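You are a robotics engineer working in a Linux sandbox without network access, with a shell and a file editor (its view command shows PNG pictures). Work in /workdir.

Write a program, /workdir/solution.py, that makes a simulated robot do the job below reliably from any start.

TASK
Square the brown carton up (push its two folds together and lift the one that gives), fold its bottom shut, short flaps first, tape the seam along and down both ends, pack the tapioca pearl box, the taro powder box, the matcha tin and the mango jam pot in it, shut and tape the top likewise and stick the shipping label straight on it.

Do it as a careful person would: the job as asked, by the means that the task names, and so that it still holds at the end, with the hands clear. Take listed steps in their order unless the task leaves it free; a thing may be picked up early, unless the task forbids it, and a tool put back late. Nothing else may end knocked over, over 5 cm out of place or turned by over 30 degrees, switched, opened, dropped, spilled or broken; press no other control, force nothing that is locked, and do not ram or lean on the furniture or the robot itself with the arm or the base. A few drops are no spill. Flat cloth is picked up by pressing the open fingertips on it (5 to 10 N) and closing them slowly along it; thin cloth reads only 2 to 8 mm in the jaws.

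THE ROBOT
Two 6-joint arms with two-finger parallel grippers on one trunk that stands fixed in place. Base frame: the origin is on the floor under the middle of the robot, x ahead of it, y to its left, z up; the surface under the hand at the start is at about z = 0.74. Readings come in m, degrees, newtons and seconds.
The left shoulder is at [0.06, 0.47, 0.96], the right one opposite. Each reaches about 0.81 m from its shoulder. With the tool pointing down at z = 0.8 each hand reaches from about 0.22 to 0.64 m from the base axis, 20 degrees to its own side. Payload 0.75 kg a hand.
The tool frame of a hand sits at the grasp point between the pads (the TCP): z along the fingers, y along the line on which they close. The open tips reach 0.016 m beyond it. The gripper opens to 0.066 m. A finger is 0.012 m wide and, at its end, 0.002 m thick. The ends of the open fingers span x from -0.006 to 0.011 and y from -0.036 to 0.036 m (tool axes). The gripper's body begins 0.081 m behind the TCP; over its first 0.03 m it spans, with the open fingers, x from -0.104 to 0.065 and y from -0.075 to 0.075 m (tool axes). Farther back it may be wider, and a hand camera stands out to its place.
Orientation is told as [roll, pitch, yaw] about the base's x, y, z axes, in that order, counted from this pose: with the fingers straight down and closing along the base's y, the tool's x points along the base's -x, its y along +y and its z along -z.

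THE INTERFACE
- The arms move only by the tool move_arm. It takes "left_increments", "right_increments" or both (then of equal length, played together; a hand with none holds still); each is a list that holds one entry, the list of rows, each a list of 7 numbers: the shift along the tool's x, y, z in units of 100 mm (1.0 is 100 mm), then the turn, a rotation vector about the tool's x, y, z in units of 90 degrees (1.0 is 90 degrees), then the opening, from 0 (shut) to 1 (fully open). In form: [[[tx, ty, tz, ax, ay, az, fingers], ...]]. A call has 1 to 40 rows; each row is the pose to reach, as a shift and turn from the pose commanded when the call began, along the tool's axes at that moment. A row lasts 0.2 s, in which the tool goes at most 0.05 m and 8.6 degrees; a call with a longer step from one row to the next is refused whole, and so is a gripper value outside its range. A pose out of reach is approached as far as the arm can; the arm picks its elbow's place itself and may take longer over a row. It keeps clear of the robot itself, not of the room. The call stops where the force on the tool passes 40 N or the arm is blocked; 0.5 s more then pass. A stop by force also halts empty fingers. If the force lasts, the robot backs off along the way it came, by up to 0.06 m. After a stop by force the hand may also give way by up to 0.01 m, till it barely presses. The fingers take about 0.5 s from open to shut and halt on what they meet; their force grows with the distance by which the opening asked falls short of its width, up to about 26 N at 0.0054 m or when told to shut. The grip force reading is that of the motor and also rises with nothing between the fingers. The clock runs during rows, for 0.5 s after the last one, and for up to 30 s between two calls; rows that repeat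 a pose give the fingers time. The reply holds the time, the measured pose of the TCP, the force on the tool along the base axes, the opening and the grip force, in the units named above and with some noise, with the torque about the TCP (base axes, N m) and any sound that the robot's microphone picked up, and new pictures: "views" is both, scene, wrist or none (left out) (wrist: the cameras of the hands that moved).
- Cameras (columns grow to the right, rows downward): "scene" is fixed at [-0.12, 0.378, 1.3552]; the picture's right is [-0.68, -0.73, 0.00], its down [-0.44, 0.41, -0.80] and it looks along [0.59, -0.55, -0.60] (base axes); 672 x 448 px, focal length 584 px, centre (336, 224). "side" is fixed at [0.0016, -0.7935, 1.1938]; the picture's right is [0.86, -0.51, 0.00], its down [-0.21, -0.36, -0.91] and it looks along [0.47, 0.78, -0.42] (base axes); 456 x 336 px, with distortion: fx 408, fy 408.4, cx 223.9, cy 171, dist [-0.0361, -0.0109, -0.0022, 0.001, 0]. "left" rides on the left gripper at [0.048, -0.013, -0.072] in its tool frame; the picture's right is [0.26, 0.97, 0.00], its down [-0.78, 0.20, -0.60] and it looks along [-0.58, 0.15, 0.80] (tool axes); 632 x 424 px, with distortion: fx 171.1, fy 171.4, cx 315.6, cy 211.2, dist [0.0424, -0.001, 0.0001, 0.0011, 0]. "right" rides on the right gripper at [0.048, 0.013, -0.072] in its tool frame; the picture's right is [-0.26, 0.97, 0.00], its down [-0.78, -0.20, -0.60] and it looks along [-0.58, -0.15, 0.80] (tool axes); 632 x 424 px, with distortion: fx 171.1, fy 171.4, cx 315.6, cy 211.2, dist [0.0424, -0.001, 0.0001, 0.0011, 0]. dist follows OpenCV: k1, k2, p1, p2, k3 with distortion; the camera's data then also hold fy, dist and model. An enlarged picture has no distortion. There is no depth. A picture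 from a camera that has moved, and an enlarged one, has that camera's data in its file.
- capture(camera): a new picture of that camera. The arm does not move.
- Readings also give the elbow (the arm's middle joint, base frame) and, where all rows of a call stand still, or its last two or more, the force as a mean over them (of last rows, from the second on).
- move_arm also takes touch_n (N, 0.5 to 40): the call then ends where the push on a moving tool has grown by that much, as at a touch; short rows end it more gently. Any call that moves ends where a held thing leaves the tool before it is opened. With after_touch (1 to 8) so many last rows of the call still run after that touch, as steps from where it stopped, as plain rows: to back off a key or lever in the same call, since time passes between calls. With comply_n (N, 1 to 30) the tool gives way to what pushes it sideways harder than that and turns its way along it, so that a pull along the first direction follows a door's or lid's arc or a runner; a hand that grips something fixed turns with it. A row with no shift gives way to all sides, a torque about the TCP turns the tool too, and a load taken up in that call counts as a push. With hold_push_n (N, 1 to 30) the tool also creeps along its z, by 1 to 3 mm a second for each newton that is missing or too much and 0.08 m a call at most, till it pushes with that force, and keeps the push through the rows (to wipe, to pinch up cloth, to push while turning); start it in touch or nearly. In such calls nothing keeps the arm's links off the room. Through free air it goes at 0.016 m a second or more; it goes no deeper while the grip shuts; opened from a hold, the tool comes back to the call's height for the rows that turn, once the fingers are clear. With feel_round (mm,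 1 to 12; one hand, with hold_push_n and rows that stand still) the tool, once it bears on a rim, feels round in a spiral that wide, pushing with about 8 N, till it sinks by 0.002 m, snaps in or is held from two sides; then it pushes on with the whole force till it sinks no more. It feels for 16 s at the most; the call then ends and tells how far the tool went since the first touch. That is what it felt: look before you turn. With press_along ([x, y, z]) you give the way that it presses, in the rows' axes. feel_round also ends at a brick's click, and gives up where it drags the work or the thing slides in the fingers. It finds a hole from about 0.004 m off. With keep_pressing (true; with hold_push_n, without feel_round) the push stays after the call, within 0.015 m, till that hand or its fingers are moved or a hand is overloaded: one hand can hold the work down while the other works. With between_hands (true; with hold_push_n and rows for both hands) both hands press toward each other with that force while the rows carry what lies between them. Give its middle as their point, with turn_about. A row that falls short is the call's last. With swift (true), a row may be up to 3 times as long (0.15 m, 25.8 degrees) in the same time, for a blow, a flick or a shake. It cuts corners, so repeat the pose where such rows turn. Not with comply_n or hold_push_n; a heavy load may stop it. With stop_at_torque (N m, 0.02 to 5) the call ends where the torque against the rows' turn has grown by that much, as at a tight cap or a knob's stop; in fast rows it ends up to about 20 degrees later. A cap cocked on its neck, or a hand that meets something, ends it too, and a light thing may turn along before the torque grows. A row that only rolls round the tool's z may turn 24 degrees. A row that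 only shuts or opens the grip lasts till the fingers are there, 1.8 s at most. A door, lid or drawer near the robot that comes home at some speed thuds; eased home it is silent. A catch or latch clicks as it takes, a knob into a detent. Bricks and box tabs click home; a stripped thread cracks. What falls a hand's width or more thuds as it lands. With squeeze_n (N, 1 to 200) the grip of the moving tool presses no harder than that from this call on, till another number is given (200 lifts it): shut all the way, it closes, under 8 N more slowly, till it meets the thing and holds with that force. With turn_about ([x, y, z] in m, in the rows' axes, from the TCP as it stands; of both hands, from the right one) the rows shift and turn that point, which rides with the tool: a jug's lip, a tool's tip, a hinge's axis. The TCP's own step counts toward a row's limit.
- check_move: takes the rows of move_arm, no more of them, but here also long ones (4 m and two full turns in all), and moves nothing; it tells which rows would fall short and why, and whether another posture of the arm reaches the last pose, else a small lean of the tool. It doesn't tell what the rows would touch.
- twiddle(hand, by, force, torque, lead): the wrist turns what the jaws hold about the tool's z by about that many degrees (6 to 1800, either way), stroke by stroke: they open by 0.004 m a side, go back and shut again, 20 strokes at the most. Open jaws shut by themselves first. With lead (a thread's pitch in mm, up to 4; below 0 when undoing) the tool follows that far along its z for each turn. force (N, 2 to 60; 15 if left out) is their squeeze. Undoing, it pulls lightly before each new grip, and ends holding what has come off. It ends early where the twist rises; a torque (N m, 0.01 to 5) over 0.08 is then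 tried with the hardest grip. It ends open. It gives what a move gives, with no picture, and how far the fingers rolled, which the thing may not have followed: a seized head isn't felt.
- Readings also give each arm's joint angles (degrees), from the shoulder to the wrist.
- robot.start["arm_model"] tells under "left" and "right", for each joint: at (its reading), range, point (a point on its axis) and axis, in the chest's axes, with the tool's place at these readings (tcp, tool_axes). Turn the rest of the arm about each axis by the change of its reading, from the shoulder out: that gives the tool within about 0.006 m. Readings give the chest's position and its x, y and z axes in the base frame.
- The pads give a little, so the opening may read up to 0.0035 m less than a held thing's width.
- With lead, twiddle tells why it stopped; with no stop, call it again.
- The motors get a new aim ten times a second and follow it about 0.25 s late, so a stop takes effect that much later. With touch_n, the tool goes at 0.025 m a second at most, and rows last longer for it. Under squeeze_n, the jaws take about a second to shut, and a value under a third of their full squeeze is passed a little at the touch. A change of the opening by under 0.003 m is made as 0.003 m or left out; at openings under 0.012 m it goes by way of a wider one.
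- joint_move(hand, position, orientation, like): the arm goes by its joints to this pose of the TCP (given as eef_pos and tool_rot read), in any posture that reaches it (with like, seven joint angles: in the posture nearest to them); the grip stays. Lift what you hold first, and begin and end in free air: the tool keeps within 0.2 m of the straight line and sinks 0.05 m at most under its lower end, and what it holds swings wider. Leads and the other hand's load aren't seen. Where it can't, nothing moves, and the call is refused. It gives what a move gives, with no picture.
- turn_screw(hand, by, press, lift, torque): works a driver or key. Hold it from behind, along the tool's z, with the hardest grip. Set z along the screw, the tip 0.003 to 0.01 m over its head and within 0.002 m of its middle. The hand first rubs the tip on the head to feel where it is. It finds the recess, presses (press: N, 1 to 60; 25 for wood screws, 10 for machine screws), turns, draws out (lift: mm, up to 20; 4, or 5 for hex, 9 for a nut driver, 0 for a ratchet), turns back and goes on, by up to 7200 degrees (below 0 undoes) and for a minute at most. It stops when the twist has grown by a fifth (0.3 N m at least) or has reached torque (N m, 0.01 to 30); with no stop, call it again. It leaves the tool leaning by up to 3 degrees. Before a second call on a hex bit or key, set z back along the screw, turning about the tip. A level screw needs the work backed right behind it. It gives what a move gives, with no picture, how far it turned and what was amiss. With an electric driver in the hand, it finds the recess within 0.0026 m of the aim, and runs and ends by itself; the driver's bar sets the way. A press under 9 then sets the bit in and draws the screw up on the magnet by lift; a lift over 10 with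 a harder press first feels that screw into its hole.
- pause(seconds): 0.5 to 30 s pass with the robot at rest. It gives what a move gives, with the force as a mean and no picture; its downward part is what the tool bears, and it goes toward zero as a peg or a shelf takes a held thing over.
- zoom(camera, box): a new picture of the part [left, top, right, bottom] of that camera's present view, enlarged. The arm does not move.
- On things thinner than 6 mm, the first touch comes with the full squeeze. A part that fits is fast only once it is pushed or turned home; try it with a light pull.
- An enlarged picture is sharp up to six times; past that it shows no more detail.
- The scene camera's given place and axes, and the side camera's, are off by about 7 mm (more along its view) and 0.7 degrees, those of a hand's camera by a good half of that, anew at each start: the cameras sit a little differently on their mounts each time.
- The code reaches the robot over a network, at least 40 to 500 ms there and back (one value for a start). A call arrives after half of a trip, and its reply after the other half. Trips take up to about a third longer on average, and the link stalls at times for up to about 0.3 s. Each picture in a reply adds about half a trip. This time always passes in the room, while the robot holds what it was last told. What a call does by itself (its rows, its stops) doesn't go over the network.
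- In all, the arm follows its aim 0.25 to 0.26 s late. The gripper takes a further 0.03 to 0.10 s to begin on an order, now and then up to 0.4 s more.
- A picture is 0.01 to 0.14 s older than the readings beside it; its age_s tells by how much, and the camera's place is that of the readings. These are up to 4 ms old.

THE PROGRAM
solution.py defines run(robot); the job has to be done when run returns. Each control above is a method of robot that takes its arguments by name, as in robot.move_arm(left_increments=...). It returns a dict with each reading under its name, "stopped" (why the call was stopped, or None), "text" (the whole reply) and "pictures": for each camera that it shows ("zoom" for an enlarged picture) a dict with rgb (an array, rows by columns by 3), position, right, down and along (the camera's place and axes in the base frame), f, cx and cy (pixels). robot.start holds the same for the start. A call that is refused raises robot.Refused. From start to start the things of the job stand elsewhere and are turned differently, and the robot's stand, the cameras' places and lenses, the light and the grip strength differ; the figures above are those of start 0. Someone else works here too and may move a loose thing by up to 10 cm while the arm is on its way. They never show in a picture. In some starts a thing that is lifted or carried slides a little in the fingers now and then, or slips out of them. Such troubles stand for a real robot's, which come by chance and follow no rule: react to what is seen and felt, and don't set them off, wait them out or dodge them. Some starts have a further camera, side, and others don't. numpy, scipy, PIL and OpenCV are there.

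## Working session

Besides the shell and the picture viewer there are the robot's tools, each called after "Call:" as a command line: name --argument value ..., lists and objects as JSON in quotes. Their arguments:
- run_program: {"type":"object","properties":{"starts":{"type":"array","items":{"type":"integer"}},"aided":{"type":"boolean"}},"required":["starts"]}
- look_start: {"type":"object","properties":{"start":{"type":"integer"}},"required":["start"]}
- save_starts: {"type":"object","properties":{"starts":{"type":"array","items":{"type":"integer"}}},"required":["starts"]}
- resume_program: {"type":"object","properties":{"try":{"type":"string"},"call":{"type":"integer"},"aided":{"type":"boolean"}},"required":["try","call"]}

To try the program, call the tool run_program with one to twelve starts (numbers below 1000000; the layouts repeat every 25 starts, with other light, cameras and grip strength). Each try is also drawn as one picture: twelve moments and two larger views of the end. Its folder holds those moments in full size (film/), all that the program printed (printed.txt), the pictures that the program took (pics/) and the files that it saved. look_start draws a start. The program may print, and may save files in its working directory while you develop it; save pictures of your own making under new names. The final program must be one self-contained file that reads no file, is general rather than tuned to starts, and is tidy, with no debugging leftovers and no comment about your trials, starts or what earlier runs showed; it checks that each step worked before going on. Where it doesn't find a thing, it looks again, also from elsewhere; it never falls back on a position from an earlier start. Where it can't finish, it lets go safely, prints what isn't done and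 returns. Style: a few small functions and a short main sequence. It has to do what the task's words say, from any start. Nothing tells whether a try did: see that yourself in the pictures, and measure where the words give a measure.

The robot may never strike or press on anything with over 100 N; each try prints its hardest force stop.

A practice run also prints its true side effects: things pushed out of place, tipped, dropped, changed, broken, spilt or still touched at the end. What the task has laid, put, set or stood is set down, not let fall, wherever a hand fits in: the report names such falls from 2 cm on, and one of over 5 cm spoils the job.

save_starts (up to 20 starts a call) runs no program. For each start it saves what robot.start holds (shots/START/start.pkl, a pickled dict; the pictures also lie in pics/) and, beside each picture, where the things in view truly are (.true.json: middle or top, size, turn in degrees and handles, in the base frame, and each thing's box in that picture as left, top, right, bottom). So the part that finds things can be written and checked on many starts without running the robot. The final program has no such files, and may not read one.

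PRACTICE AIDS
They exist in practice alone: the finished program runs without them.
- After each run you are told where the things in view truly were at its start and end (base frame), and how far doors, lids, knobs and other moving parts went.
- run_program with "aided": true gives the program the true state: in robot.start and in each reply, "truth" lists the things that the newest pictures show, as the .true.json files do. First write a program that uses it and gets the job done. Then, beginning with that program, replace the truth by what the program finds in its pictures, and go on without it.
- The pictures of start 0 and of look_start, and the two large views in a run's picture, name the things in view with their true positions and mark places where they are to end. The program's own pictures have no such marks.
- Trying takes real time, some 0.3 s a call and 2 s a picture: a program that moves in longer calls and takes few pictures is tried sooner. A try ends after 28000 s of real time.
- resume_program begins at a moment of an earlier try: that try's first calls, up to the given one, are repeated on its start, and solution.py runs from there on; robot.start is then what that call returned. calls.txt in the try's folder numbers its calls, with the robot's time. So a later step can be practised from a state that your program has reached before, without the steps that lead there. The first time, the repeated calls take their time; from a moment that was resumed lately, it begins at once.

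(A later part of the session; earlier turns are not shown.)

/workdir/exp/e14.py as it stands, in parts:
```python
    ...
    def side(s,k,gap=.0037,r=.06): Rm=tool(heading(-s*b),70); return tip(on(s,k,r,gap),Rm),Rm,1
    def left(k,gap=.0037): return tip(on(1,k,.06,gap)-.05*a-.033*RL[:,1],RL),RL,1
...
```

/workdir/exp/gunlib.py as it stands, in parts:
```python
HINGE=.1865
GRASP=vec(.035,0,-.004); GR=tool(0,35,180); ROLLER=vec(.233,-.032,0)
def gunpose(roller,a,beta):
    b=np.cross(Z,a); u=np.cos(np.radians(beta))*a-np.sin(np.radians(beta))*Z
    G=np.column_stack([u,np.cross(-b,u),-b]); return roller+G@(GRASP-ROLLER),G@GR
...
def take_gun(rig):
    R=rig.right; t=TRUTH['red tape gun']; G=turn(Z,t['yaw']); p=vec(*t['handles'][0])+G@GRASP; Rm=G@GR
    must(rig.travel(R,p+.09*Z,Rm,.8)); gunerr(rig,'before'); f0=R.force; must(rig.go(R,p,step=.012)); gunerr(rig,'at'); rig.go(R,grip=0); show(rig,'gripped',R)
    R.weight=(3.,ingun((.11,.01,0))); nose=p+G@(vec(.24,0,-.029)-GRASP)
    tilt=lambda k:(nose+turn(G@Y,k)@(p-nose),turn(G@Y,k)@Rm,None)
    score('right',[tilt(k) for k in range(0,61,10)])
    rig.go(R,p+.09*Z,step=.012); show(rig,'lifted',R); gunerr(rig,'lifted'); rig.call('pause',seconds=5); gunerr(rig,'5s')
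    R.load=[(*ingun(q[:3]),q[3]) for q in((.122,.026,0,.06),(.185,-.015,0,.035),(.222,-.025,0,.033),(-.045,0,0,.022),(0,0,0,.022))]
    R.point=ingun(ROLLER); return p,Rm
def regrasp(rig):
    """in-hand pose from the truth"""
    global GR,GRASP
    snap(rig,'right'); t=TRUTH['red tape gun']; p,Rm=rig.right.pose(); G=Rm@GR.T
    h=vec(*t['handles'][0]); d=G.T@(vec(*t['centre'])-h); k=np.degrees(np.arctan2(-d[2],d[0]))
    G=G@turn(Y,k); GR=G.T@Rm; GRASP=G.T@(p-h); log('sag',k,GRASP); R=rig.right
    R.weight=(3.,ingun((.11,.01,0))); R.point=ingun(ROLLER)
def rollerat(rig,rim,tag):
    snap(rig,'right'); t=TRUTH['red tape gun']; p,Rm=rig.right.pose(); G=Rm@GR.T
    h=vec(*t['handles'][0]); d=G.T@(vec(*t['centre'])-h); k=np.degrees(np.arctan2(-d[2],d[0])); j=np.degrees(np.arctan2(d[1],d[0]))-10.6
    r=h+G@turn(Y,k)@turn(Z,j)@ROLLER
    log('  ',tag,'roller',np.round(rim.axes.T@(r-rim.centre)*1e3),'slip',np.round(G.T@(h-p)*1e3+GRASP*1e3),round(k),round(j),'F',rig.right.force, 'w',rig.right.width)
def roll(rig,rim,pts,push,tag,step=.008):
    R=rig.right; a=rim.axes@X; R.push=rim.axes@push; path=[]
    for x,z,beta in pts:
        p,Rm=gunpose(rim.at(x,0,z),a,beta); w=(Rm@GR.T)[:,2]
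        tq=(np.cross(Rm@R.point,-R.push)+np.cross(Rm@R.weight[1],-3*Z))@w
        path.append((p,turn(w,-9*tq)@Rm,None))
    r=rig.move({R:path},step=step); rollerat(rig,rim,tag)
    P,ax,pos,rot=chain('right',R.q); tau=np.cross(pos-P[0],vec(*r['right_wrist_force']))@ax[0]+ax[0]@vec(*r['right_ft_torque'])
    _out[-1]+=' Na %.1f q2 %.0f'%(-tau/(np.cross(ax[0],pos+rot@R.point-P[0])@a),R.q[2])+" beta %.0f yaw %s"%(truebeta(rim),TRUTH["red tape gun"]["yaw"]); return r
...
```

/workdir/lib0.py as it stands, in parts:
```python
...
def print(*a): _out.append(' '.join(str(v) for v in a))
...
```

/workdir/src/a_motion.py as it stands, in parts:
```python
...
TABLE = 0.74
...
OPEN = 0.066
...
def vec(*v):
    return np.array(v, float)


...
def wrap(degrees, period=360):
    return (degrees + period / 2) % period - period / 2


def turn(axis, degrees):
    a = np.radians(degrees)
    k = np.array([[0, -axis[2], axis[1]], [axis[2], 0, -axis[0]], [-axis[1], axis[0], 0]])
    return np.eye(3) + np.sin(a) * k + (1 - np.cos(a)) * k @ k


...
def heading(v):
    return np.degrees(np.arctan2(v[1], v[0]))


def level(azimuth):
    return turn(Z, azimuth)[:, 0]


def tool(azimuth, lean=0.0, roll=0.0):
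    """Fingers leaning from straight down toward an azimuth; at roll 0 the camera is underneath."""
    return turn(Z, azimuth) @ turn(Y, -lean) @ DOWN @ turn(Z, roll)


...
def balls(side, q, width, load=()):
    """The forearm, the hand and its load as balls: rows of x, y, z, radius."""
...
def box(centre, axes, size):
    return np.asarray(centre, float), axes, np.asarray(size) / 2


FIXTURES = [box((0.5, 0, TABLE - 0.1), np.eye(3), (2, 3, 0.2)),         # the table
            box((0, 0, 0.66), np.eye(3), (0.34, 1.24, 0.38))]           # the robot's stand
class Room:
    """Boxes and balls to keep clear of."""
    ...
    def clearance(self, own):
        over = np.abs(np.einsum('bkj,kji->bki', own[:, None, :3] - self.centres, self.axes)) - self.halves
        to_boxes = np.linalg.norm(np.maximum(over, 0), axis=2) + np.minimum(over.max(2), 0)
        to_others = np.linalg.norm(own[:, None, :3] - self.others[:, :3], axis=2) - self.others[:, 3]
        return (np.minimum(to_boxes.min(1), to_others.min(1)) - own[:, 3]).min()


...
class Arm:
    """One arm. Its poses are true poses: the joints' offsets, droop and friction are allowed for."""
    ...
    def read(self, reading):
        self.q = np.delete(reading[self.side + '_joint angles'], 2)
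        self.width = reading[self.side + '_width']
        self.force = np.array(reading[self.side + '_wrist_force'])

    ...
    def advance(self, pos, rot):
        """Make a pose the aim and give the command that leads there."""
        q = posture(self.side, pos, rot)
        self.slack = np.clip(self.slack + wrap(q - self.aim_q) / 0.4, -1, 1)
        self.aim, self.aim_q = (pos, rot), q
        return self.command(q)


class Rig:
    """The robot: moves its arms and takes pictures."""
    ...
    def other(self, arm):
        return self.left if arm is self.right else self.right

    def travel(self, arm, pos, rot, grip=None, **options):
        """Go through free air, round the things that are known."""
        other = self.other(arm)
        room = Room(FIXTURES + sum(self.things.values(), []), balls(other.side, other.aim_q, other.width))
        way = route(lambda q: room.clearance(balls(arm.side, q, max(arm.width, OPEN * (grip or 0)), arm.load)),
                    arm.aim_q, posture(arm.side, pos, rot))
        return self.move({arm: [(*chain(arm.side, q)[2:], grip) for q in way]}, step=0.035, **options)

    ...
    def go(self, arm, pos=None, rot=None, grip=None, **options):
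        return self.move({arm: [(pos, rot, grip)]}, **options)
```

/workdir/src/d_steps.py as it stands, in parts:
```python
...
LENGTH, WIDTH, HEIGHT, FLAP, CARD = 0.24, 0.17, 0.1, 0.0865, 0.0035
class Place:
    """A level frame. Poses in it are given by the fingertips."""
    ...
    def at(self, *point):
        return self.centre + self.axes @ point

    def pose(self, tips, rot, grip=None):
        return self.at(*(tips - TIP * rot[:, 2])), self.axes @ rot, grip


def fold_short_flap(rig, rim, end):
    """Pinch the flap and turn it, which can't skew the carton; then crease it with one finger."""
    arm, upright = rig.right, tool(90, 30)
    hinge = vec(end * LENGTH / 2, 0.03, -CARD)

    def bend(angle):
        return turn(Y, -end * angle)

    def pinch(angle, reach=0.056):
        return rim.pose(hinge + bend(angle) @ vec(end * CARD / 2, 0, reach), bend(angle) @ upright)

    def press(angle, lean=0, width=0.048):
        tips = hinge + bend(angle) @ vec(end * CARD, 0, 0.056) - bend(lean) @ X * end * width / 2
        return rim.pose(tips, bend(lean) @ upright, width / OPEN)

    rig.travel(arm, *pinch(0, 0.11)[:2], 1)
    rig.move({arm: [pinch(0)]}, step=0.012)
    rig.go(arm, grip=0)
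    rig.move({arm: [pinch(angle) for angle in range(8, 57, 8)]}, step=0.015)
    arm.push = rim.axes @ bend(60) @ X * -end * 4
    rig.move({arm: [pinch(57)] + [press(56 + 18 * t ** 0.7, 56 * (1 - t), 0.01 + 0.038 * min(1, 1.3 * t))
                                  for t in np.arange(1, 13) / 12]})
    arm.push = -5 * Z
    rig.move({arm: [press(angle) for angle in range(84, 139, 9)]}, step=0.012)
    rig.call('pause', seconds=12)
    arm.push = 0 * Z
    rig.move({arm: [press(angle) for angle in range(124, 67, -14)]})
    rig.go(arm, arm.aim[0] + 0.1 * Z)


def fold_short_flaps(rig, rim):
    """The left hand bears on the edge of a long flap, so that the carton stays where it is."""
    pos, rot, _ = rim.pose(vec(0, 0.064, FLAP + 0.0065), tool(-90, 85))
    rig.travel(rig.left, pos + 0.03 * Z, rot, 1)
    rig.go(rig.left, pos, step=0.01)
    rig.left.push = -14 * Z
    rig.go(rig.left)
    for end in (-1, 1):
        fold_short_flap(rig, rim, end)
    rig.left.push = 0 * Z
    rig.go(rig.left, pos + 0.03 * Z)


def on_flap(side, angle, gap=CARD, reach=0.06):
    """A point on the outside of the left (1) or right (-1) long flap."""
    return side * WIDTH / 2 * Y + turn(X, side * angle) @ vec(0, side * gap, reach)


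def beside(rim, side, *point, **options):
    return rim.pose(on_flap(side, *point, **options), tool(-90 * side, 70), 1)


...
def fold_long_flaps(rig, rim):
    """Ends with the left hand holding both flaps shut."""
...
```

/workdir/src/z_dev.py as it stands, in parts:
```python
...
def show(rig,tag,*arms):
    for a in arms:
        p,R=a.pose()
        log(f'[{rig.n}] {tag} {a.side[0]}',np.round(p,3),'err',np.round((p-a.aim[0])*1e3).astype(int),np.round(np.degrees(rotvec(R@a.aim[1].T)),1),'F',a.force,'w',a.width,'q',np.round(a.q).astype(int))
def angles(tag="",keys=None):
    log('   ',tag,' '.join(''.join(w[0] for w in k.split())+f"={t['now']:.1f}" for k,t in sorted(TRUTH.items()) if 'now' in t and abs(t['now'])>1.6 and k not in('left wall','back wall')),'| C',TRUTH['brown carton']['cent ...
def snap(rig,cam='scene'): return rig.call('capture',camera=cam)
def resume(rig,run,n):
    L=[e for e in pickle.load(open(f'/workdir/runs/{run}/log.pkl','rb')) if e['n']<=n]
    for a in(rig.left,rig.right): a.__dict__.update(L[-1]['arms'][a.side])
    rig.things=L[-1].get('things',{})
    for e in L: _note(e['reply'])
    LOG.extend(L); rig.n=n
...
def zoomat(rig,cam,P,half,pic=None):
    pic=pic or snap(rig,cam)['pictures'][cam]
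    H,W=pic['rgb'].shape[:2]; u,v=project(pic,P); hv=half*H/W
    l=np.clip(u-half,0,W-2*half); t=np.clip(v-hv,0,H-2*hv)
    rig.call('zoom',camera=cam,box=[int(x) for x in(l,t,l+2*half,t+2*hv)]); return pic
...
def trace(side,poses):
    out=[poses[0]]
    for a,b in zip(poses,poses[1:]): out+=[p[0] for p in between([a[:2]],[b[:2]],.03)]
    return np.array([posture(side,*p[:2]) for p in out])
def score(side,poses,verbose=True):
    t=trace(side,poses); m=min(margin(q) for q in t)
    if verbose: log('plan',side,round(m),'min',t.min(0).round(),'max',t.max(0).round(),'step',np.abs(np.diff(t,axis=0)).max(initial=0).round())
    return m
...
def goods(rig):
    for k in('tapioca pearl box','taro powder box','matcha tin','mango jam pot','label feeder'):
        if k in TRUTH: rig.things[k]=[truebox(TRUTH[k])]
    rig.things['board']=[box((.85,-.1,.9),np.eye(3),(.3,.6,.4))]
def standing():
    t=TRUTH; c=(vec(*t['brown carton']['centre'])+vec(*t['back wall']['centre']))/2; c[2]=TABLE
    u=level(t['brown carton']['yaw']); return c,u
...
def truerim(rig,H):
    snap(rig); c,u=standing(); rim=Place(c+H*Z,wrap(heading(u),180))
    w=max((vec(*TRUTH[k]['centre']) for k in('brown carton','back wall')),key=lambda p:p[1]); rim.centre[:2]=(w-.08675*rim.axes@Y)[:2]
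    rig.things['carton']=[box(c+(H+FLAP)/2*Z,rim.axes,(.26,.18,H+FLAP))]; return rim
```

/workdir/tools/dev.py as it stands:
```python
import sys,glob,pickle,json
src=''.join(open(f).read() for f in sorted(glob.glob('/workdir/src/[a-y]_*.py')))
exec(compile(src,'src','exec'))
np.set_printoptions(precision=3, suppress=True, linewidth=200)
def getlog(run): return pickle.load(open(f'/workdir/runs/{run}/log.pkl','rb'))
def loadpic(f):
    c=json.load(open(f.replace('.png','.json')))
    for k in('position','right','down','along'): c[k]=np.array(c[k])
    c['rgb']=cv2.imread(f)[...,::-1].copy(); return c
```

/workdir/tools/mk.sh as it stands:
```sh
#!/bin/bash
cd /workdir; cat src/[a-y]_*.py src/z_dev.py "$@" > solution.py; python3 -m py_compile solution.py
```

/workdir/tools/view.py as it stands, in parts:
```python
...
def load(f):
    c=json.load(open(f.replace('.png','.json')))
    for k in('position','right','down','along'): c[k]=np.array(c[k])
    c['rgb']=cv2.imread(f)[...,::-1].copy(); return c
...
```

View /workdir/tmp/m1.png

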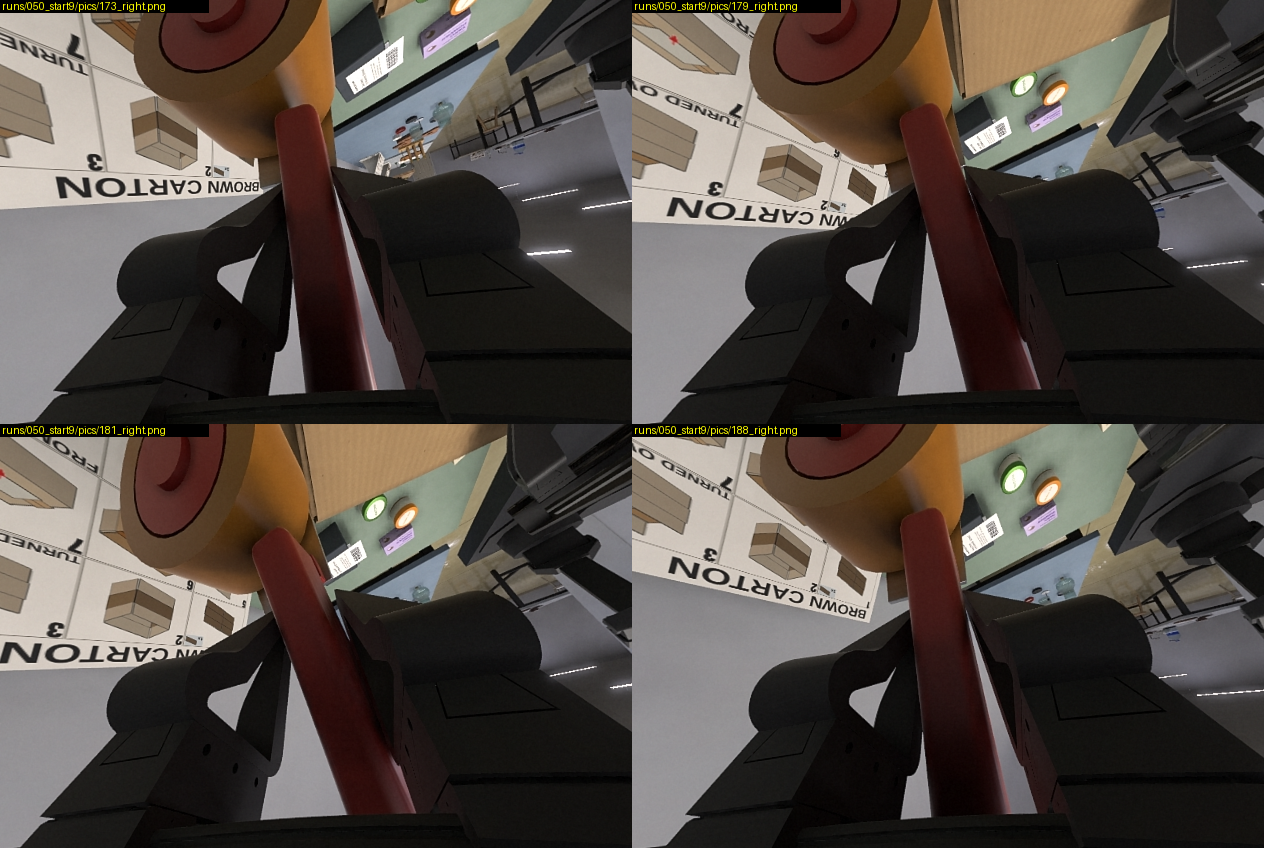

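```bash
cd /workdir
sed -n '/^def main/,$p' runs/042_start9/solution.py; cat exp/e8.py exp/e10.py exp/e6.py
```

```text
def main(rig):
    resume(rig,'028_start9',61); L,R=rig.left,rig.right; goods(rig)
    snap(rig); c,u=standing(); T=turn(Z,wrap(162-heading(u))); p,Rm=R.aim; p2=vec(.39,-.14,0)+T@((p-c)*[1,1,0])+(TABLE+.2465)*Z
    rig.go(R,p2+.02*Z,T@Rm,step=.015); rig.go(R,p2,step=.01); rig.go(R,grip=.6); rig.go(R,p2+.07*Z); angles('placed')
    rim=truerim(rig,HINGE); fold_short_flaps(rig,rim); angles('short')
    rim=truerim(rig,HINGE); fold_long_flaps(rig,rim); angles('long'); show(rig,'',L)
    rim=truerim(rig,HINGE); a=rim.axes@X; top=rim.at(0,0,CARD)
    rig.things['carton']=[box(rim.at(0,0,-.093),rim.axes,(.247,.177,.19))]
    take_gun(rig)
    far=top+.1235*a; r=.012
    P=[gunpose(far+.04*a-.05*Z,a,96),gunpose(far+r*a-.05*Z,a,96),gunpose(far+r*Z,a,96),gunpose(top+r*Z,a,90),gunpose(top-.1235*a+r*Z,a,42),gunpose(top-.1355*a-.05*Z,a,42),gunpose(top-.1355*a-.05*Z,a,60)]
    score('right',P)
    rig.travel(R,*P[0]); show(rig,'ready',R); gunerr(rig,'ready'); zoomat(rig,'scene',far,130); snap(rig,'left')
def main(rig):
    resume(rig,'018_start9',7); L,R=rig.left,rig.right
    c,u,v=carton()
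    rf=c+.29*u-.03*v
    RR=tool(heading(-u),15)
    rig.swing(R,tip(rf+.02*u+.1*Z,RR),RR)
    RL=frame(.68*v+.2*u-.7*Z,v)
    e=c+.0*u-.1345*v
    rig.go(L,grip=0)
    rig.swing(L,tip(e+.08*Z,RL),RL)
    rig.go(L,tip(e-.002*v+.007*Z,RL),step=.01); show(rig,'pre',L)
    rig.go(L,tip(e+.002*v+.007*Z,RL),step=.002)
    L.push=-18*Z; rig.go(L,tip(e+.002*v+.005*Z,RL)); show(rig,'pin',L)
    zoomat(rig,'left',e,60); angles()
    rig.go(R,tip(rf+.02*u+.003*Z,RR),step=.012)
    rig.go(R,tip(rf+.001*u+.003*Z,RR),step=.004); R.push=-11*u; rig.go(R); show(rig,'in',R); snap(rig); angles()
    p0=R.aim[0]
    for a in(10,20,30,45,60,75,90,105):
        a_=np.radians(a); r=.17-.02*np.clip((a-15)/30,0,1); R.push=-11*u*np.clip((65-a)/40,0,1)
        rig.go(R,p0+r*np.sin(a_)*Z-.17*(1-np.cos(a_))*u,step=.008); show(rig,f'up{a}',L,R); snap(rig); angles()
    rig.go(R,R.aim[0]+.08*u,step=.008); snap(rig); angles()
    rig.call('pause',seconds=10); snap(rig); angles()
def main(rig):
    resume(rig,'027_start9',57); L,R=rig.left,rig.right
    c,u,v=carton(); g,R0=R.aim
    P=[]
    for a in range(0,91,10):
        s,k=np.sin(np.radians(a)),np.cos(np.radians(a))
        p=g-.02*v+.13*(1-k)*v+.04*u*a/90; p[2]=TABLE+.2465*s+.175*k+.015
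        P.append((p,turn(-u,a)@R0))
    T2=turn(Z,165-360-heading(u))@turn(-u,90); c2=vec(.42,-.14,TABLE); g2=c2+T2@Z*.087+(.1365+.11)*Z
    P+=[(g2+.02*Z,T2@R0),(g2,T2@R0)]
    go=lambda i,j,**k:rig.move({R:[(*p,None) for p in P[i:j]]},**k)
    for i,j in((0,1),(1,4),(4,7),(7,10),(10,11),(11,12)):
        go(i,j,step=.015); angles(i)
    show(rig,'down',R); snap(rig); angles(); log(TRUTH['inside'])
    # the left hand folds the near short flap
    t=TRUTH['right bottom flap']; log(t); h=vec(*t['pivot']); u=level(TRUTH['brown carton']['yaw'])
    th=TRUTH['right wall']['now']; n=-turn(Z,90-th)@u; log(n)
    goods(rig); rig.things['carton']=[box(vec(*TRUTH['inside']['top'][:2],.876),turn(Z,heading(u)),(.28,.18,.273))]
    RL=tool(-35,45); side=np.cross(Z,n)*.03
    def at(a,r=.07): a=np.radians(a); return tip(h+side+r*(np.cos(a)*Z+np.sin(a)*n)+.004*(np.sin(a)*Z-np.cos(a)*n),RL)
    rig.travel(L,at(0)-.04*n,RL,grip=0)
    prev=0
    for a in(0,10,30,0,60,0,90,20,120,40):
        rig.move({L:[(at(k),None,None) for k in np.linspace(prev,a,int(abs(a-prev)/8)+2)[1:]]},step=.01); prev=a; angles(a); show(rig,'',L)
        if a in(90,120): snap(rig)
def carton():
    c=vec(*TRUTH['brown carton']['centre']); c[2]=TABLE
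    u=level(TRUTH['brown carton']['yaw']); return c,u,np.cross(Z,u)
tip=lambda p,Rm:p-Rm[:,2]*TIP
def main(rig):
    usecal(rig,9); L,R=rig.left,rig.right
    c,u,v=carton()
    RR=tool(0,0); m=c-.085*Y
    rig.swing(R,tip(m+.08*Z,RR),RR); rig.go(R,tip(m+.013*Z,RR),step=.012)
    R.push=-4*Z; rig.go(R,tip(m+.008*Z,RR)); show(rig,'press',R)
    rig.go(R,tip(m+.008*Z+.08*X+.015*Y,RR),step=.01); show(rig,'drag',R); snap(rig); angles()
    R.push=0*Z; rig.go(R,tip(m+.1*Z+.08*X+.015*Y,RR)); snap(rig); angles()
    c,u,v=carton()
    RR=tool(20,47,90); lo=RR[:,1]*(-np.sign(RR[2,1]))*.034
    e=c+.09*u-.1365*v
    rig.swing(R,tip(e-.015*v+.1*Z,RR)-lo,RR)
    RL=tool(-90,35); h=c-.105*u
    rig.swing(L,tip(h+.1*Z,RL),RL); rig.go(L,tip(h+.012*Z,RL),step=.012); L.push=-12*Z; rig.go(L,tip(h+.009*Z,RL)); show(rig,'hold',L)
    rig.go(R,tip(e-.015*v+.006*Z,RR)-lo,step=.01); show(rig,'pre',R)
    w=level(20)
    for d in(0,.01,.02,.04,.06,.08,.1):
        rig.go(R,tip(e+d*w+.006*Z,RR)-lo,step=.005); show(rig,f'in{d}',R); snap(rig,'right' if d in(.01,.04) else 'scene'); angles()
    rig.go(R,tip(e-.02*w+.008*Z,RR)-lo,step=.01); snap(rig); angles()
```

```bash
cd /workdir && cat > tmp/s2.py <<'EOF'
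exec(open('/workdir/tools/dev.py').read())
exec("def zoomat"+open('/workdir/src/z_dev.py').read().split("def zoomat")[1])
ROLLER=vec(.233,-.032,0)
def path(c,yaw,lean,gu,H,bf):
    a=level(yaw); b=np.cross(Z,a); GR=tool(0,lean,180); GRASP=vec(gu,0,0); top=vec(*c,TABLE+H); r=.012
    def gp(roller,beta):
        u=np.cos(np.radians(beta))*a-np.sin(np.radians(beta))*Z
        G=np.column_stack([u,np.cross(-b,u),-b]); return roller+G@(GRASP-ROLLER),G@GR
    far=top+.1235*a
    return [gp(far+.03*a-.055*Z,bf),gp(far+r*a-.055*Z,bf),gp(far+r*(Z+a),bf),gp(top+.1*a+r*Z,120),gp(top+r*Z,85),gp(top-.1355*a+r*Z,30),gp(top-.1355*a-.06*Z,25),gp(top-.1355*a-.06*Z,60),gp(top-.18*a-.05*Z,60)]
for lean,gu in((52,.035),(44,.044)):
 print(lean)
 for c in((.38,-.15),(.36,-.15),(.34,-.15),(.36,-.18)):
  for yaw in(-25,-30,-35,-40):
   out=[]
   for bf in(130,145,160):
    s=''
    for H in(.19,.107):
        t=trace('right',path(c,yaw,lean,gu,H,bf)); s+=f' {t[:,2].min():3.0f}/{t[:,4].min():2.0f}/{np.abs(t[:,3]).max():3.0f}/{np.abs(t[:,5]).max():3.0f}'
    out.append(s)
   print(c,yaw,' |'.join(out))
EOF
python3 tmp/s2.py
```

```text
52
(0.38, -0.15) -25   11/51/ 72/ 49  11/36/ 74/ 62 |  11/51/ 72/ 49  11/36/ 74/ 62 |  11/51/ 75/ 49  11/36/ 74/ 62
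(0.38, -0.15) -30   11/53/ 70/ 46  11/38/ 72/ 59 |  11/53/ 70/ 46  11/38/ 72/ 59 |  11/53/ 76/ 46  11/38/ 73/ 59
(0.38, -0.15) -35   11/55/ 69/ 44  39/40/ 70/ 56 |  11/55/ 69/ 44  11/40/ 70/ 56 |  11/55/ 76/ 44  11/40/ 73/ 56
(0.38, -0.15) -40   40/57/ 68/ 42  56/41/ 68/ 54 |  11/57/ 68/ 42  27/41/ 68/ 54 |  11/57/ 76/ 42  11/41/ 73/ 54
(0.36, -0.15) -25   11/52/ 71/ 49  11/37/ 72/ 62 |  11/52/ 71/ 49  11/37/ 72/ 62 |  11/52/ 76/ 49  11/37/ 73/ 62
(0.36, -0.15) -30   11/54/ 69/ 46  32/38/ 70/ 59 |  11/54/ 69/ 46  11/38/ 70/ 59 |  11/54/ 76/ 46  11/38/ 73/ 59
(0.36, -0.15) -35   33/56/ 68/ 45  52/40/ 68/ 57 |  11/56/ 68/ 45  11/40/ 68/ 57 |  11/56/ 76/ 45  11/40/ 73/ 57
(0.36, -0.15) -40   51/57/ 68/ 44  65/42/ 67/ 55 |  40/57/ 68/ 44  45/42/ 67/ 55 |  11/57/ 74/ 44  11/42/ 71/ 55
(0.34, -0.15) -25   11/53/ 69/ 49  22/38/ 71/ 62 |  11/53/ 69/ 49  11/38/ 71/ 62 |  11/53/ 76/ 49  11/38/ 73/ 62
(0.34, -0.15) -30   24/55/ 68/ 47  47/39/ 69/ 59 |  11/55/ 68/ 47  11/39/ 69/ 59 |  11/55/ 76/ 47  11/39/ 73/ 59
(0.34, -0.15) -35   47/56/ 67/ 46  61/41/ 67/ 58 |  30/56/ 67/ 46  37/41/ 67/ 58 |  11/56/ 76/ 46  11/41/ 73/ 58
(0.34, -0.15) -40   60/58/ 67/ 47  69/42/ 66/ 57 |  52/58/ 67/ 45  56/42/ 66/ 57 |  37/58/ 71/ 45  33/42/ 69/ 57
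(0.36, -0.18) -25   11/51/ 70/ 52  11/36/ 72/ 65 |  11/51/ 70/ 52  11/36/ 72/ 65 |  11/51/ 76/ 52  11/36/ 72/ 65
(0.36, -0.18) -30   11/53/ 69/ 50  31/38/ 70/ 62 |  11/53/ 69/ 50  11/38/ 70/ 62 |  11/53/ 76/ 50  11/38/ 72/ 62
(0.36, -0.18) -35   32/55/ 68/ 48  51/40/ 68/ 60 |  11/55/ 68/ 48  11/40/ 68/ 60 |  11/55/ 76/ 48  11/40/ 73/ 60
(0.36, -0.18) -40   50/57/ 67/ 46  64/41/ 67/ 59 |  36/57/ 67/ 46  42/41/ 67/ 59 |  11/57/ 74/ 46  11/41/ 71/ 59
44
(0.38, -0.15) -25   11/38/ 80/ 55  11/22/ 84/ 71 |  11/38/ 80/ 55  11/22/ 84/ 71 |  11/38/ 80/ 55  11/22/ 84/ 71
(0.38, -0.15) -30   11/40/ 78/ 53  39/24/ 80/ 68 |  11/40/ 78/ 53  11/24/ 80/ 68 |  11/40/ 78/ 53  11/24/ 80/ 68
(0.38, -0.15) -35   44/42/ 75/ 51  56/26/ 77/ 66 |  17/42/ 75/ 51  27/26/ 77/ 66 |  11/42/ 77/ 51  11/26/ 77/ 66
(0.38, -0.15) -40   59/43/ 74/ 50  69/28/ 75/ 64 |  48/43/ 74/ 50  51/28/ 75/ 64 |  31/43/ 75/ 50  22/28/ 75/ 64
(0.36, -0.15) -25   11/39/ 78/ 55  33/23/ 81/ 71 |  11/39/ 78/ 55  11/23/ 81/ 71 |  11/39/ 78/ 55  11/23/ 81/ 71
(0.36, -0.15) -30   38/41/ 76/ 53  52/25/ 78/ 68 |  11/41/ 76/ 53  11/25/ 78/ 68 |  11/41/ 77/ 53  11/25/ 78/ 68
(0.36, -0.15) -35   55/43/ 74/ 52  65/27/ 76/ 66 |  41/43/ 74/ 52  45/27/ 76/ 66 |  11/43/ 76/ 52  11/27/ 76/ 66
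(0.36, -0.15) -40   67/44/ 73/ 52  76/28/ 74/ 65 |  59/44/ 73/ 51  61/28/ 74/ 65 |  47/44/ 74/ 51  43/28/ 74/ 65
(0.34, -0.15) -25   33/40/ 76/ 55  48/24/ 79/ 71 |  11/40/ 76/ 55  11/24/ 79/ 71 |  11/40/ 77/ 55  11/24/ 79/ 71
(0.34, -0.15) -30   51/42/ 75/ 54  62/26/ 76/ 69 |  33/42/ 75/ 54  38/26/ 76/ 69 |  11/42/ 77/ 54  11/26/ 76/ 69
(0.34, -0.15) -35   63/43/ 73/ 53  73/27/ 74/ 67 |  53/43/ 73/ 53  56/27/ 74/ 67 |  39/43/ 74/ 53  33/27/ 74/ 67
(0.34, -0.15) -40   74/45/ 72/ 54  81/29/ 72/ 66 |  67/45/ 72/ 52  69/29/ 72/ 66 |  57/45/ 73/ 52  54/29/ 73/ 66
(0.36, -0.18) -25   11/39/ 78/ 58  33/22/ 81/ 74 |  11/39/ 78/ 58  11/22/ 81/ 74 |  11/39/ 78/ 58  11/22/ 81/ 74
(0.36, -0.18) -30   38/41/ 76/ 56  52/24/ 78/ 71 |  11/41/ 76/ 56  11/24/ 78/ 71 |  11/41/ 77/ 56  11/24/ 78/ 71
(0.36, -0.18) -35   54/42/ 74/ 54  64/26/ 76/ 69 |  39/42/ 74/ 54  42/26/ 76/ 69 |  11/42/ 76/ 54  11/26/ 76/ 69
(0.36, -0.18) -40   66/44/ 73/ 53  75/28/ 74/ 68 |  56/44/ 73/ 53  59/28/ 74/ 68 |  43/44/ 73/ 53  38/28/ 74/ 68
```

```bash
cd /workdir && cat > tools/dry.py <<'EOF'
exec(open('/workdir/tools/dev.py').read())
class Dry(Rig):
    """kinematics only: reports joint ranges and table clearance for each move"""
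    def __init__(self,verbose=1):
        s=pickle.load(open('/workdir/shots/9/start.pkl','rb')); self.robot=None; self.verbose=verbose
        self.left,self.right=Arm('left',s),Arm('right',s); self.things={}; self.worst=[]
        for a in(self.left,self.right):
            a.trace=[]
            def adv(p,r,a=a):
                c=Arm.advance(a,p,r); a.trace.append(a.aim_q); return c
            a.advance=adv
    def call(self,name,**k):
        for a in(self.left,self.right): a.q=a.aim_q; a.width=a.grip*OPEN
        return dict(stopped=None,text='heard: rip snap')
    def move(self,paths,**k):
        import inspect
        for a in paths: a.trace=[a.aim_q]
        r=Rig.move(self,paths,**k); st=inspect.stack(); f=next(s for s in st[1:] if s.function not in('go','travel','move'))
        for a in paths:
            t=np.array(a.trace); o=self.other(a); far=np.array([[9,9,9,0.]])
            B=[balls(a.side,q,a.width,a.load) for q in t]; nb=[np.delete(b,range(7,13),0) for b in B]
            tab=min(Room(FIXTURES,far).clearance(b) for b in nb); oth=Room([box((9,9,9),np.eye(3),(1,1,1))],balls(o.side,o.aim_q,o.width,o.load)).clearance(B[-1])
            m=min(map(margin,t)); step=np.abs(np.diff(t,axis=0)).max(initial=0)
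            self.worst.append((m,tab,oth,step))
            if self.verbose>1 or self.verbose and(m<12 or tab<.015 or oth<.015 or step>20):
                print(f'{f.function}:{f.lineno} {a.side[0]} margin {m:.0f} table {tab*1e3:.0f} other {oth*1e3:.0f} step {step:.0f}',t.min(0).round().astype(int),t.max(0).round().astype(int))
        return r
EOF
python3 - <<'EOF'
import re
s=open('/workdir/src/d_steps.py').read()
s=s.replace("rim.pose(vec(0, 0.064, FLAP + 0.0065), tool(-90, 85))","rim.pose(vec(-0.02, 0.064, FLAP + 0.0065), tool(-78, 85))")
s=s.replace("""    return rim.pose(on_flap(side, *point, **options), tool(-90 * side, 70), 1)""",
"""    rot, grip = (tool(-65, 70), 0) if side > 0 else (tool(90, 40), 1)
    return rim.pose(on_flap(side, *point, **options), rot, grip)""")
open('/workdir/src/d_steps.py','w').write(s)
EOF
cat > tmp/d1.py <<'EOF'
exec(open('/workdir/tools/dry.py').read())
for H in(.1865,.1035):
  print('H',H); rig=Dry(); rim=Place((.35,-.15,TABLE+H),-35); rig.things['carton']=[box(rim.at(0,0,(FLAP-H)/2),rim.axes,(.26,.18,H+FLAP))]
  fold_short_flaps(rig,rim); fold_long_flaps(rig,rim)
EOF
python3 tmp/d1.py
```

```text
H 0.1865
fold_short_flap:340 r margin 36 table 160 other 14 step 5 [ 34   1 106  -8  41 -47] [ 66  14 112  72  63  15]
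fold_short_flap:345 r margin 19 table 111 other -16 step 2 [ 53   4 111   0  24  -4] [ 55   9 117   2  35   1]
fold_short_flap:340 r margin 30 table 155 other -11 step 6 [ 28   4  97 -82  35 -35] [ 59  11 117  17  50  45]
push_long_flap:381 l margin 32 table 206 other 8 step 1 [  43   37   71   79   51 -100] [  45   38   72   80   54 -100]
push_long_flap:381 r margin 56 table 174 other 8 step 0 [ 47  13 100   1  61  -8] [ 47  13 100   1  61  -8]
push_long_flap:381 l margin 30 table 197 other 7 step 1 [  45   38   71   80   49 -100] [  47   40   71   81   51 -100]
push_long_flap:381 r margin 56 table 174 other 7 step 0 [ 47  13 100   1  61  -8] [ 47  13 100   1  61  -8]
push_long_flap:381 l margin 28 table 182 other 11 step 1 [  47   40   70   81   48 -102] [  49   42   71   82   49 -100]
push_long_flap:381 r margin 56 table 174 other 11 step 0 [ 47  13 100   1  61  -8] [ 47  13 100   1  61  -8]
push_long_flap:381 l margin 26 table 163 other -5 step 1 [  49   42   70   82   47 -105] [  50   44   70   85   48 -102]
push_long_flap:381 r margin 56 table 174 other -5 step 0 [ 47  13 100   1  61  -8] [ 47  13 100   1  61  -8]
push_long_flap:381 l margin 26 table 154 other -9 step 1 [  50   44   70   85   47 -106] [  50   44   71   86   47 -105]
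push_long_flap:381 r margin 56 table 174 other -9 step 0 [ 47  13 100   1  61  -8] [ 47  13 100   1  61  -8]
fold_long_flaps:403 r margin 56 table 174 other -9 step 0 [ 47  13 100   1  61  -8] [ 47  13 100   1  61  -8]
H 0.1035
fold_short_flap:340 r margin 21 table 88 other 14 step 8 [ 34   8 114 -12  26 -62] [ 66  25 117  80  60  20]
fold_short_flap:345 r margin 4 table 60 other -16 step 3 [ 53  12 118  -1   9  -6] [ 55  20 120   4  20   1]
fold_short_flap:348 r margin 4 table 60 other 39 step 5 [ 53  12 118  -1   9  -6] [ 55  20 120   4  21   1]
fold_short_flap:340 r margin 17 table 105 other -11 step 9 [ 28  11 106 -94  22 -43] [ 59  22 120  23  49  65]
fold_short_flap:345 r margin 10 table 93 other 18 step 4 [ 38  14 115  20  15 -50] [ 40  23 117  36  23 -32]
fold_short_flap:348 r margin 10 table 93 other 49 step 6 [ 38  14 115  20  15 -50] [ 40  23 117  36  24 -32]
push_long_flap:381 l margin 24 table 123 other 8 step 1 [  43   45   75   87   50 -114] [  45   46   76   88   52 -113]
push_long_flap:381 r margin 42 table 119 other 8 step 0 [ 47  21 106   1  47  -8] [ 47  21 106   1  47  -8]
push_long_flap:381 l margin 23 table 114 other 7 step 1 [  45   46   73   88   49 -114] [  47   47   75   90   50 -113]
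push_long_flap:381 r margin 42 table 119 other 7 step 0 [ 47  21 106   1  47  -8] [ 47  21 106   1  47  -8]
push_long_flap:381 l margin 20 table 99 other 11 step 1 [  47   47   72   90   47 -115] [  49   50   73   91   49 -114]
push_long_flap:381 r margin 42 table 119 other 11 step 0 [ 47  21 106   1  47  -8] [ 47  21 106   1  47  -8]
push_long_flap:381 l margin 18 table 80 other -5 step 1 [  49   50   71   91   47 -118] [  50   52   72   93   47 -115]
push_long_flap:381 r margin 42 table 119 other -5 step 0 [ 47  21 106   1  47  -8] [ 47  21 106   1  47  -8]
push_long_flap:381 l margin 17 table 71 other -9 step 1 [  50   52   71   93   47 -119] [  50   53   71   94   47 -118]
push_long_flap:381 r margin 42 table 119 other -9 step 0 [ 47  21 106   1  47  -8] [ 47  21 106   1  47  -8]
fold_long_flaps:403 r margin 42 table 119 other -9 step 0 [ 47  21 106   1  47  -8] [ 47  21 106   1  47  -8]
fold_long_flaps:405 r margin 11 table 86 other 149 step 4 [ 16 -40  95   1  16 -70] [ 47  10 151  45  69  -8]
push_long_flap:381 r margin 9 table 86 other 191 step 1 [ 38 -20 146  44  14 -57] [ 40 -15 150  45  16 -55]
push_long_flap:381 r margin 8 table 95 other 171 step 1 [ 40 -15 142  44  13 -55] [ 41 -10 146  44  14 -54]
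push_long_flap:381 r margin 6 table 101 other 150 step 2 [ 41 -10 139  44  11 -59] [ 42  -6 142  50  13 -54]
push_long_flap:381 r margin 4 table 101 other 132 step 5 [ 42  -6 138  50   9 -73] [ 43  -1 139  64  11 -59]
push_long_flap:381 r margin 2 table 92 other 119 step 10 [  43   -1  137   64    7 -101] [ 43   4 138  92   9 -73]
push_long_flap:381 r margin 2 table 87 other 116 step 7 [  43    4  137   92    7 -115] [  43    5  137  106    8 -101]
fold_long_flaps:411 l margin 17 table 54 other 64 step 22 [  40   29   75   18   25 -124] [ 62  53  89  93  55 -26]
fold_long_flaps:411 r margin 3 table 86 other 64 step 3 [  43    5  137  106    8 -118] [  43    6  137  109    8 -115]
fold_long_flaps:417 r margin 3 table 86 other 70 step 21 [  41  -10  137   52    8 -118] [ 43   6 144 109  12 -62]
```

```bash
cd /workdir && cat > tmp/d2.py <<'EOF'
exec(open('/workdir/tools/dry.py').read())
base=open('/workdir/src/d_steps.py').read()
for name,c,yaw,reps in(('old',(.39,-.14),-18,[("vec(-0.02, 0.064","vec(0, 0.064"),("tool(-78, 85)","tool(-90, 85)"),("(tool(-65, 70), 0)","(tool(-90, 70), 1)")]),
   ('a',(.35,-.15),-35,[("vec(-0.02, 0.064","vec(0, 0.064"),("tool(-78, 85)","tool(-74, 85)"),("tool(90, 40)","tool(90, 25)"),("tool(90, 30)","tool(90, 24)")]),
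   ('b',(.35,-.15),-35,[("vec(-0.02, 0.064","vec(0, 0.064"),("tool(-78, 85)","tool(-74, 85)"),("tool(90, 40)","tool(90, 25)"),("tool(90, 30)","tool(90, 24)"),("2, 0.03, -CARD","2, 0.015, -CARD"),("tool(-65, 70)","tool(-70, 75)")])):
  s=base
  for a,b in reps: assert a in s,a; s=s.replace(a,b)
  exec(s)
  for H in(.1865,.1035):
    rim=Place((*c,TABLE+H),yaw); out=[]
    rig=Dry(0); rig.things['carton']=[box(rim.at(0,0,(FLAP-H)/2),rim.axes,(.26,.18,H+FLAP))]
    for f in(fold_short_flaps,fold_long_flaps):
        rig.worst=[]; rig.left.all=[]; f(rig,rim); w=np.array(rig.worst); out.append((w[:,0].min().round(),(w[:,1].min()*1e3).round(),(w[:,2].min()*1e3).round(),w[:,3].max().round()))
    print(name,H,np.array(out).ravel())
EOF
python3 tmp/d2.py
```

```text
old 0.1865 [ 16. 136.  -4.  15.  17. 133. -15.  17.]
old 0.1035 [  6.  89.  -4.  28.   9.  54. -15.  26.]
a 0.1865 [ 25. 120. -20.   8.  26. 130.  -9.  16.]
a 0.1035 [ 14.  67. -20.  12.  16.  54.  -9.  22.]
b 0.1865 [ 25. 114. -13.   8.  22. 128.  -3.  16.]
b 0.1035 [ 12.  60. -13.  12.  12.  45.  -3.  22.]
```

```bash
cd /workdir && sed -i 's/vec(-0.02, 0.064/vec(0, 0.064/; s/tool(-78, 85)/tool(-80, 85)/; s/tool(90, 40)/tool(90, 25)/; s/tool(90, 30)/tool(90, 29)/; s/tool(-65, 70)/tool(-68, 74)/' src/d_steps.py
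sed -i 's/^GRASP=vec(.035,0,-.004); GR=tool(0,35,180)/GRASP=vec(.046,0,.001); GR=tool(0,42,180)/; s/must(rig.travel(R,p+.09\*Z,Rm,.8))/must(rig.travel(R,p+.09*Z,Rm,.65))/' exp/gunlib.py
cat > exp/e22.py <<'EOF'
def main(rig):
    resume(rig,'028_start9',61); L,R=rig.left,rig.right; goods(rig)
    snap(rig); c,u=standing(); T=turn(Z,wrap(145-heading(u))); p,Rm=R.aim; p2=vec(.35,-.15,0)+T@((p-c)*[1,1,0])+(TABLE+.2465)*Z
    rig.go(R,p2+.02*Z,T@Rm,step=.015); rig.go(R,p2,step=.01); rig.go(R,grip=.6); rig.go(R,p2+.07*Z); angles('placed')
    rim=truerim(rig,HINGE); fold_short_flaps(rig,rim); angles('short')
    rim=truerim(rig,HINGE); fold_long_flaps(rig,rim); angles('long'); show(rig,'',L)
    rim=truerim(rig,HINGE+CARD); a=rim.axes@X
    rig.things['carton']=[box(rim.at(0,0,-.095),rim.axes,(.247,.177,.19))]
    take_gun(rig); regrasp(rig); E=.1355
    rig.travel(R,*gunpose(rim.at(E+.03,0,-.05),a,142)); show(rig,'ready',R); rollerat(rig,rim,'ready'); zoomat(rig,'scene',rim.at(E,0,0),130)
EOF
tools/mk.sh exp/gunlib.py exp/e22.py
```

```text
(no output)
```

Call:
resume_program --try "028_start9" --call 61 --aided true

```text
start 9: the program ran to its end; ended at 311 s after 66 calls; force stops 0; side effects: parcel back bottom is still touched; parcel front bottom is still touched; parcel gun is still touched; picture: runs/055_start9/film.png
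truly, at the start (base frame, m): brown carton middle [0.39, -0.105, 0.742], turned -90.0 degrees; tapioca pearl box middle [0.25, 0.088, 0.76], turned -162.0 degrees; brown carton inside top [0.345, -0.105, 0.828], turned -90.0 degrees; taro powder box middle [0.399, 0.269, 0.758], turned 6.0 degrees; matcha tin middle [0.445, 0.09, 0.76], turned -90.0 degrees; mango jam pot middle [0.379, 0.181, 0.76], turned -120.0 degrees; shipping label middle [0.555, 0.14, 0.815], turned -90.0 degrees; brown carton left bottom flap middle [0.3, -0.07, 0.749], turned to 0.0 degrees (shut 90.0, open 0.0); brown carton front bottom flap middle [0.296, -0.105, 0.742], turned to 0.0 degrees (shut 90.0, open 0.0); brown carton left wall middle [0.39, -0.07, 0.749], turned to 2.0 degrees (shut 90.0, open 0.0); label feeder middle [0.581, 0.14, 0.777], turned -90.0 degrees; brown carton back bottom flap middle [0.296, -0.275, 0.752], turned to 0.0 degrees (shut 90.0, open 0.0); brown carton left top flap middle [0.48, -0.07, 0.749], turned to 0.0 degrees (shut 90.0, open 0.0); brown carton back wall middle [0.39, -0.275, 0.752], turned to 178.0 degrees (shut 90.0, open 0.0); brown carton front top flap middle [0.484, -0.105, 0.742], turned to 0.0 degrees (shut 90.0, open 0.0); brown carton right bottom flap middle [0.3, -0.31, 0.745], turned to -0.0 degrees (shut 90.0, open 0.0)
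truly, at the end (base frame, m): brown carton middle [0.402, -0.085, 0.876], turned 143.0 degrees; tapioca pearl box middle [0.25, 0.088, 0.76], turned -162.0 degrees; brown carton inside top [0.35, -0.154, 0.921], turned 143.0 degrees; taro powder box middle [0.399, 0.269, 0.758], turned 6.0 degrees; matcha tin middle [0.445, 0.09, 0.76], turned -90.0 degrees; mango jam pot middle [0.379, 0.181, 0.76], turned -120.0 degrees; shipping label middle [0.555, 0.14, 0.815], turned -90.0 degrees; brown carton right bottom flap middle [0.287, -0.107, 0.923], turned to 90.8 degrees (shut 90.0, open 0.0); brown carton front bottom flap middle [0.376, -0.119, 0.927], turned to 90.3 degrees (shut 90.0, open 0.0); red tape gun middle [0.416, -0.52, 0.852], turned 10.0 degrees; brown carton back bottom flap middle [0.323, -0.189, 0.927], turned to 90.3 degrees (shut 90.0, open 0.0); brown carton right wall middle [0.252, -0.081, 0.876], turned to 89.8 degrees (shut 90.0, open 0.0); brown carton back wall middle [0.297, -0.223, 0.876], turned to 90.2 degrees (shut 90.0, open 0.0); brown carton left bottom flap middle [0.412, -0.201, 0.923], turned to 90.8 degrees (shut 90.0, open 0.0); brown carton right top flap middle [0.252, -0.081, 0.786], turned to 0.0 degrees (shut 90.0, open 0.0); brown carton front top flap middle [0.401, -0.086, 0.783], turned to 1.9 degrees (shut 90.0, open 0.0)
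truly, parts that move: brown carton left bottom flap turns from 90 (shut) to 0 (open) degrees: 0 at the start, -0.8 to 138.6 on the way, 90.8 at the end; brown carton front bottom flap turns from 90 (shut) to 0 (open) degrees: 0 at the start, -3.2 to 90.3 on the way, 90.3 at the end; brown carton left wall turns from 90 (shut) to 0 (open) degrees: 2 at the start, 2 to 106.2 on the way, 89.8 at the end; brown carton back bottom flap turns from 90 (shut) to 0 (open) degrees: 0 at the start, -2.5 to 90.3 on the way, 90.3 at the end; brown carton left top flap turns from 90 (shut) to 0 (open) degrees: 0 at the start, 0 to 1.3 on the way, 1.1 at the end; brown carton back wall turns from 90 (shut) to 0 (open) degrees: 178 at the start, 45 to 178 on the way, 90.2 at the end; brown carton front top flap turns from 90 (shut) to 0 (open) degrees: 0 at the start, -8.9 to 4.9 on the way, 1.9 at the end; brown carton right bottom flap turns from 90 (shut) to 0 (open) degrees: -0 at the start, -0 to 138.9 on the way, 90.8 at the end
```

```bash
cd /workdir && cat $(ls -dt runs/*/ | head -1)/out.txt
```

```text
    placed rw=81.7 | C [0.414, -0.089, 0.876] 144.0 90
    short lbf=84.0 rbf=84.3 rw=88.9 | C [0.413, -0.091, 0.876] 144.0 90
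    long bbf=90.3 fbf=90.3 ftf=2.3 lbf=90.8 rbf=90.8 rw=88.9 | C [0.402, -0.085, 0.876] 143.0 90
[116]  l [ 0.313 -0.104  0.944] err [12  5  2] [-0.  -0.3  0.9] F [ 4.5 -1.8 21.2] w 0.0656 q [ 63  32  74  15  35 -22]
   gun before handle [  3.  -1. -89.] centre [ 96.  17. -88.]
   gun at handle [0. 2. 1.] centre [94. 19.  1.]
[122] gripped r [ 0.372 -0.543  0.77 ] err [ 2 -2  0] [-0.2 -0.4 -0.2] F [-2.8  1.   2.3] w 0.0218 q [-28  22 151 136  38   7]
plan right 9 min [-28.   5.  74.  -4.  15.   7.] max [ -5.  30. 152. 137.  93. 166.] step 46.0
[123] lifted r [ 0.372 -0.543  0.86 ] err [ 1 -2  0] [-0.4 -0.3  0.3] F [ 1.7 -1.8 -6.4] w 0.0218 q [-28  -3 151  96  25  51]
   gun lifted handle [ 2. -2. 13.] centre [93. 16. -9.]
   gun 5s handle [ 2. -2. 12.] centre [93. 15. -9.]
sag 13.222040397568849 [ 0.0457  0.0019 -0.0011]
Traceback (most recent call last):
  File "solution.py", line 455, in run
    try: main(rig)
         ~~~~^^^^^
  File "solution.py", line 567, in main
    rig.travel(R,*gunpose(rim.at(E+.03,0,-.05),a,142)); show(rig,'ready',R); rollerat(rig,rim,'ready'); zoomat(rig,'scene',rim.at(E,0,0),130)
    ~~~~~~~~~~^^^^^^^^^^^^^^^^^^^^^^^^^^^^^^^^^^^^^^^^
  File "solution.py", line 253, in travel
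    way = route(lambda q: room.clearance(balls(arm.side, q, max(arm.width, OPEN * (grip or 0)), arm.load)),
  File "solution.py", line 167, in route
    raise Failed('a pose is out of reach')
<run_path>.Failed: a pose is out of reach
```

```bash
cd /workdir && sed -i 's/turn(w,-9\*tq)/turn(w,-6*tq)/' exp/gunlib.py && cat > exp/e23.py <<'EOF'
def main(rig):
    resume(rig,'055_start9',127); L,R=rig.left,rig.right
    rim=truerim(rig,HINGE+CARD); a=rim.axes@X
    rig.things['carton']=[box(rim.at(0,0,-.095),rim.axes,(.247,.177,.19))]
    regrasp(rig); E=.1355; B=135
    go=lambda *k,**o:roll(rig,rim,*k,**o)
    P=[gunpose(rim.at(E+.02,0,.05),a,100),gunpose(rim.at(E+.02,0,-.05),a,120),gunpose(rim.at(E+.01,0,-.055),a,B)]; score('right',P)
    rig.travel(R,*P[0]); rig.move({R:[(*p,None) for p in P[1:]]}); rollerat(rig,rim,'ready')
    for f in(3,4,5,6,7):
        r=go([(E,-.06+f*.001,B)],-f*X,f'press{f}',.004)
        if 'rip' in r['text']: break
    f+=1
    go([(E,-.03,B)],-f*X+Z,'up'); go([(E,-.002,B)],-f*X+Z,'up'); zoomat(rig,'scene',rim.at(E,0,0),130)
    go([(E-.001,.01,B-5),(E-.008,.018,B-10),(E-.018,.017,B-15)],-2*X+Z,'edge')
    go([(E-.02,.012,B-15)],-2*X-6*Z,'down')
    go([(.07,.012,100)],-1.5*X-6*Z,'top'); go([(.01,.012,85)],-1.5*X-6*Z,'top'); zoomat(rig,'scene',rim.at(.06,0,0),110)
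EOF
tools/mk.sh exp/gunlib.py exp/e23.py; tail -1 runs/055_start9/calls.txt
```

```text
127 311.1 s capture
```

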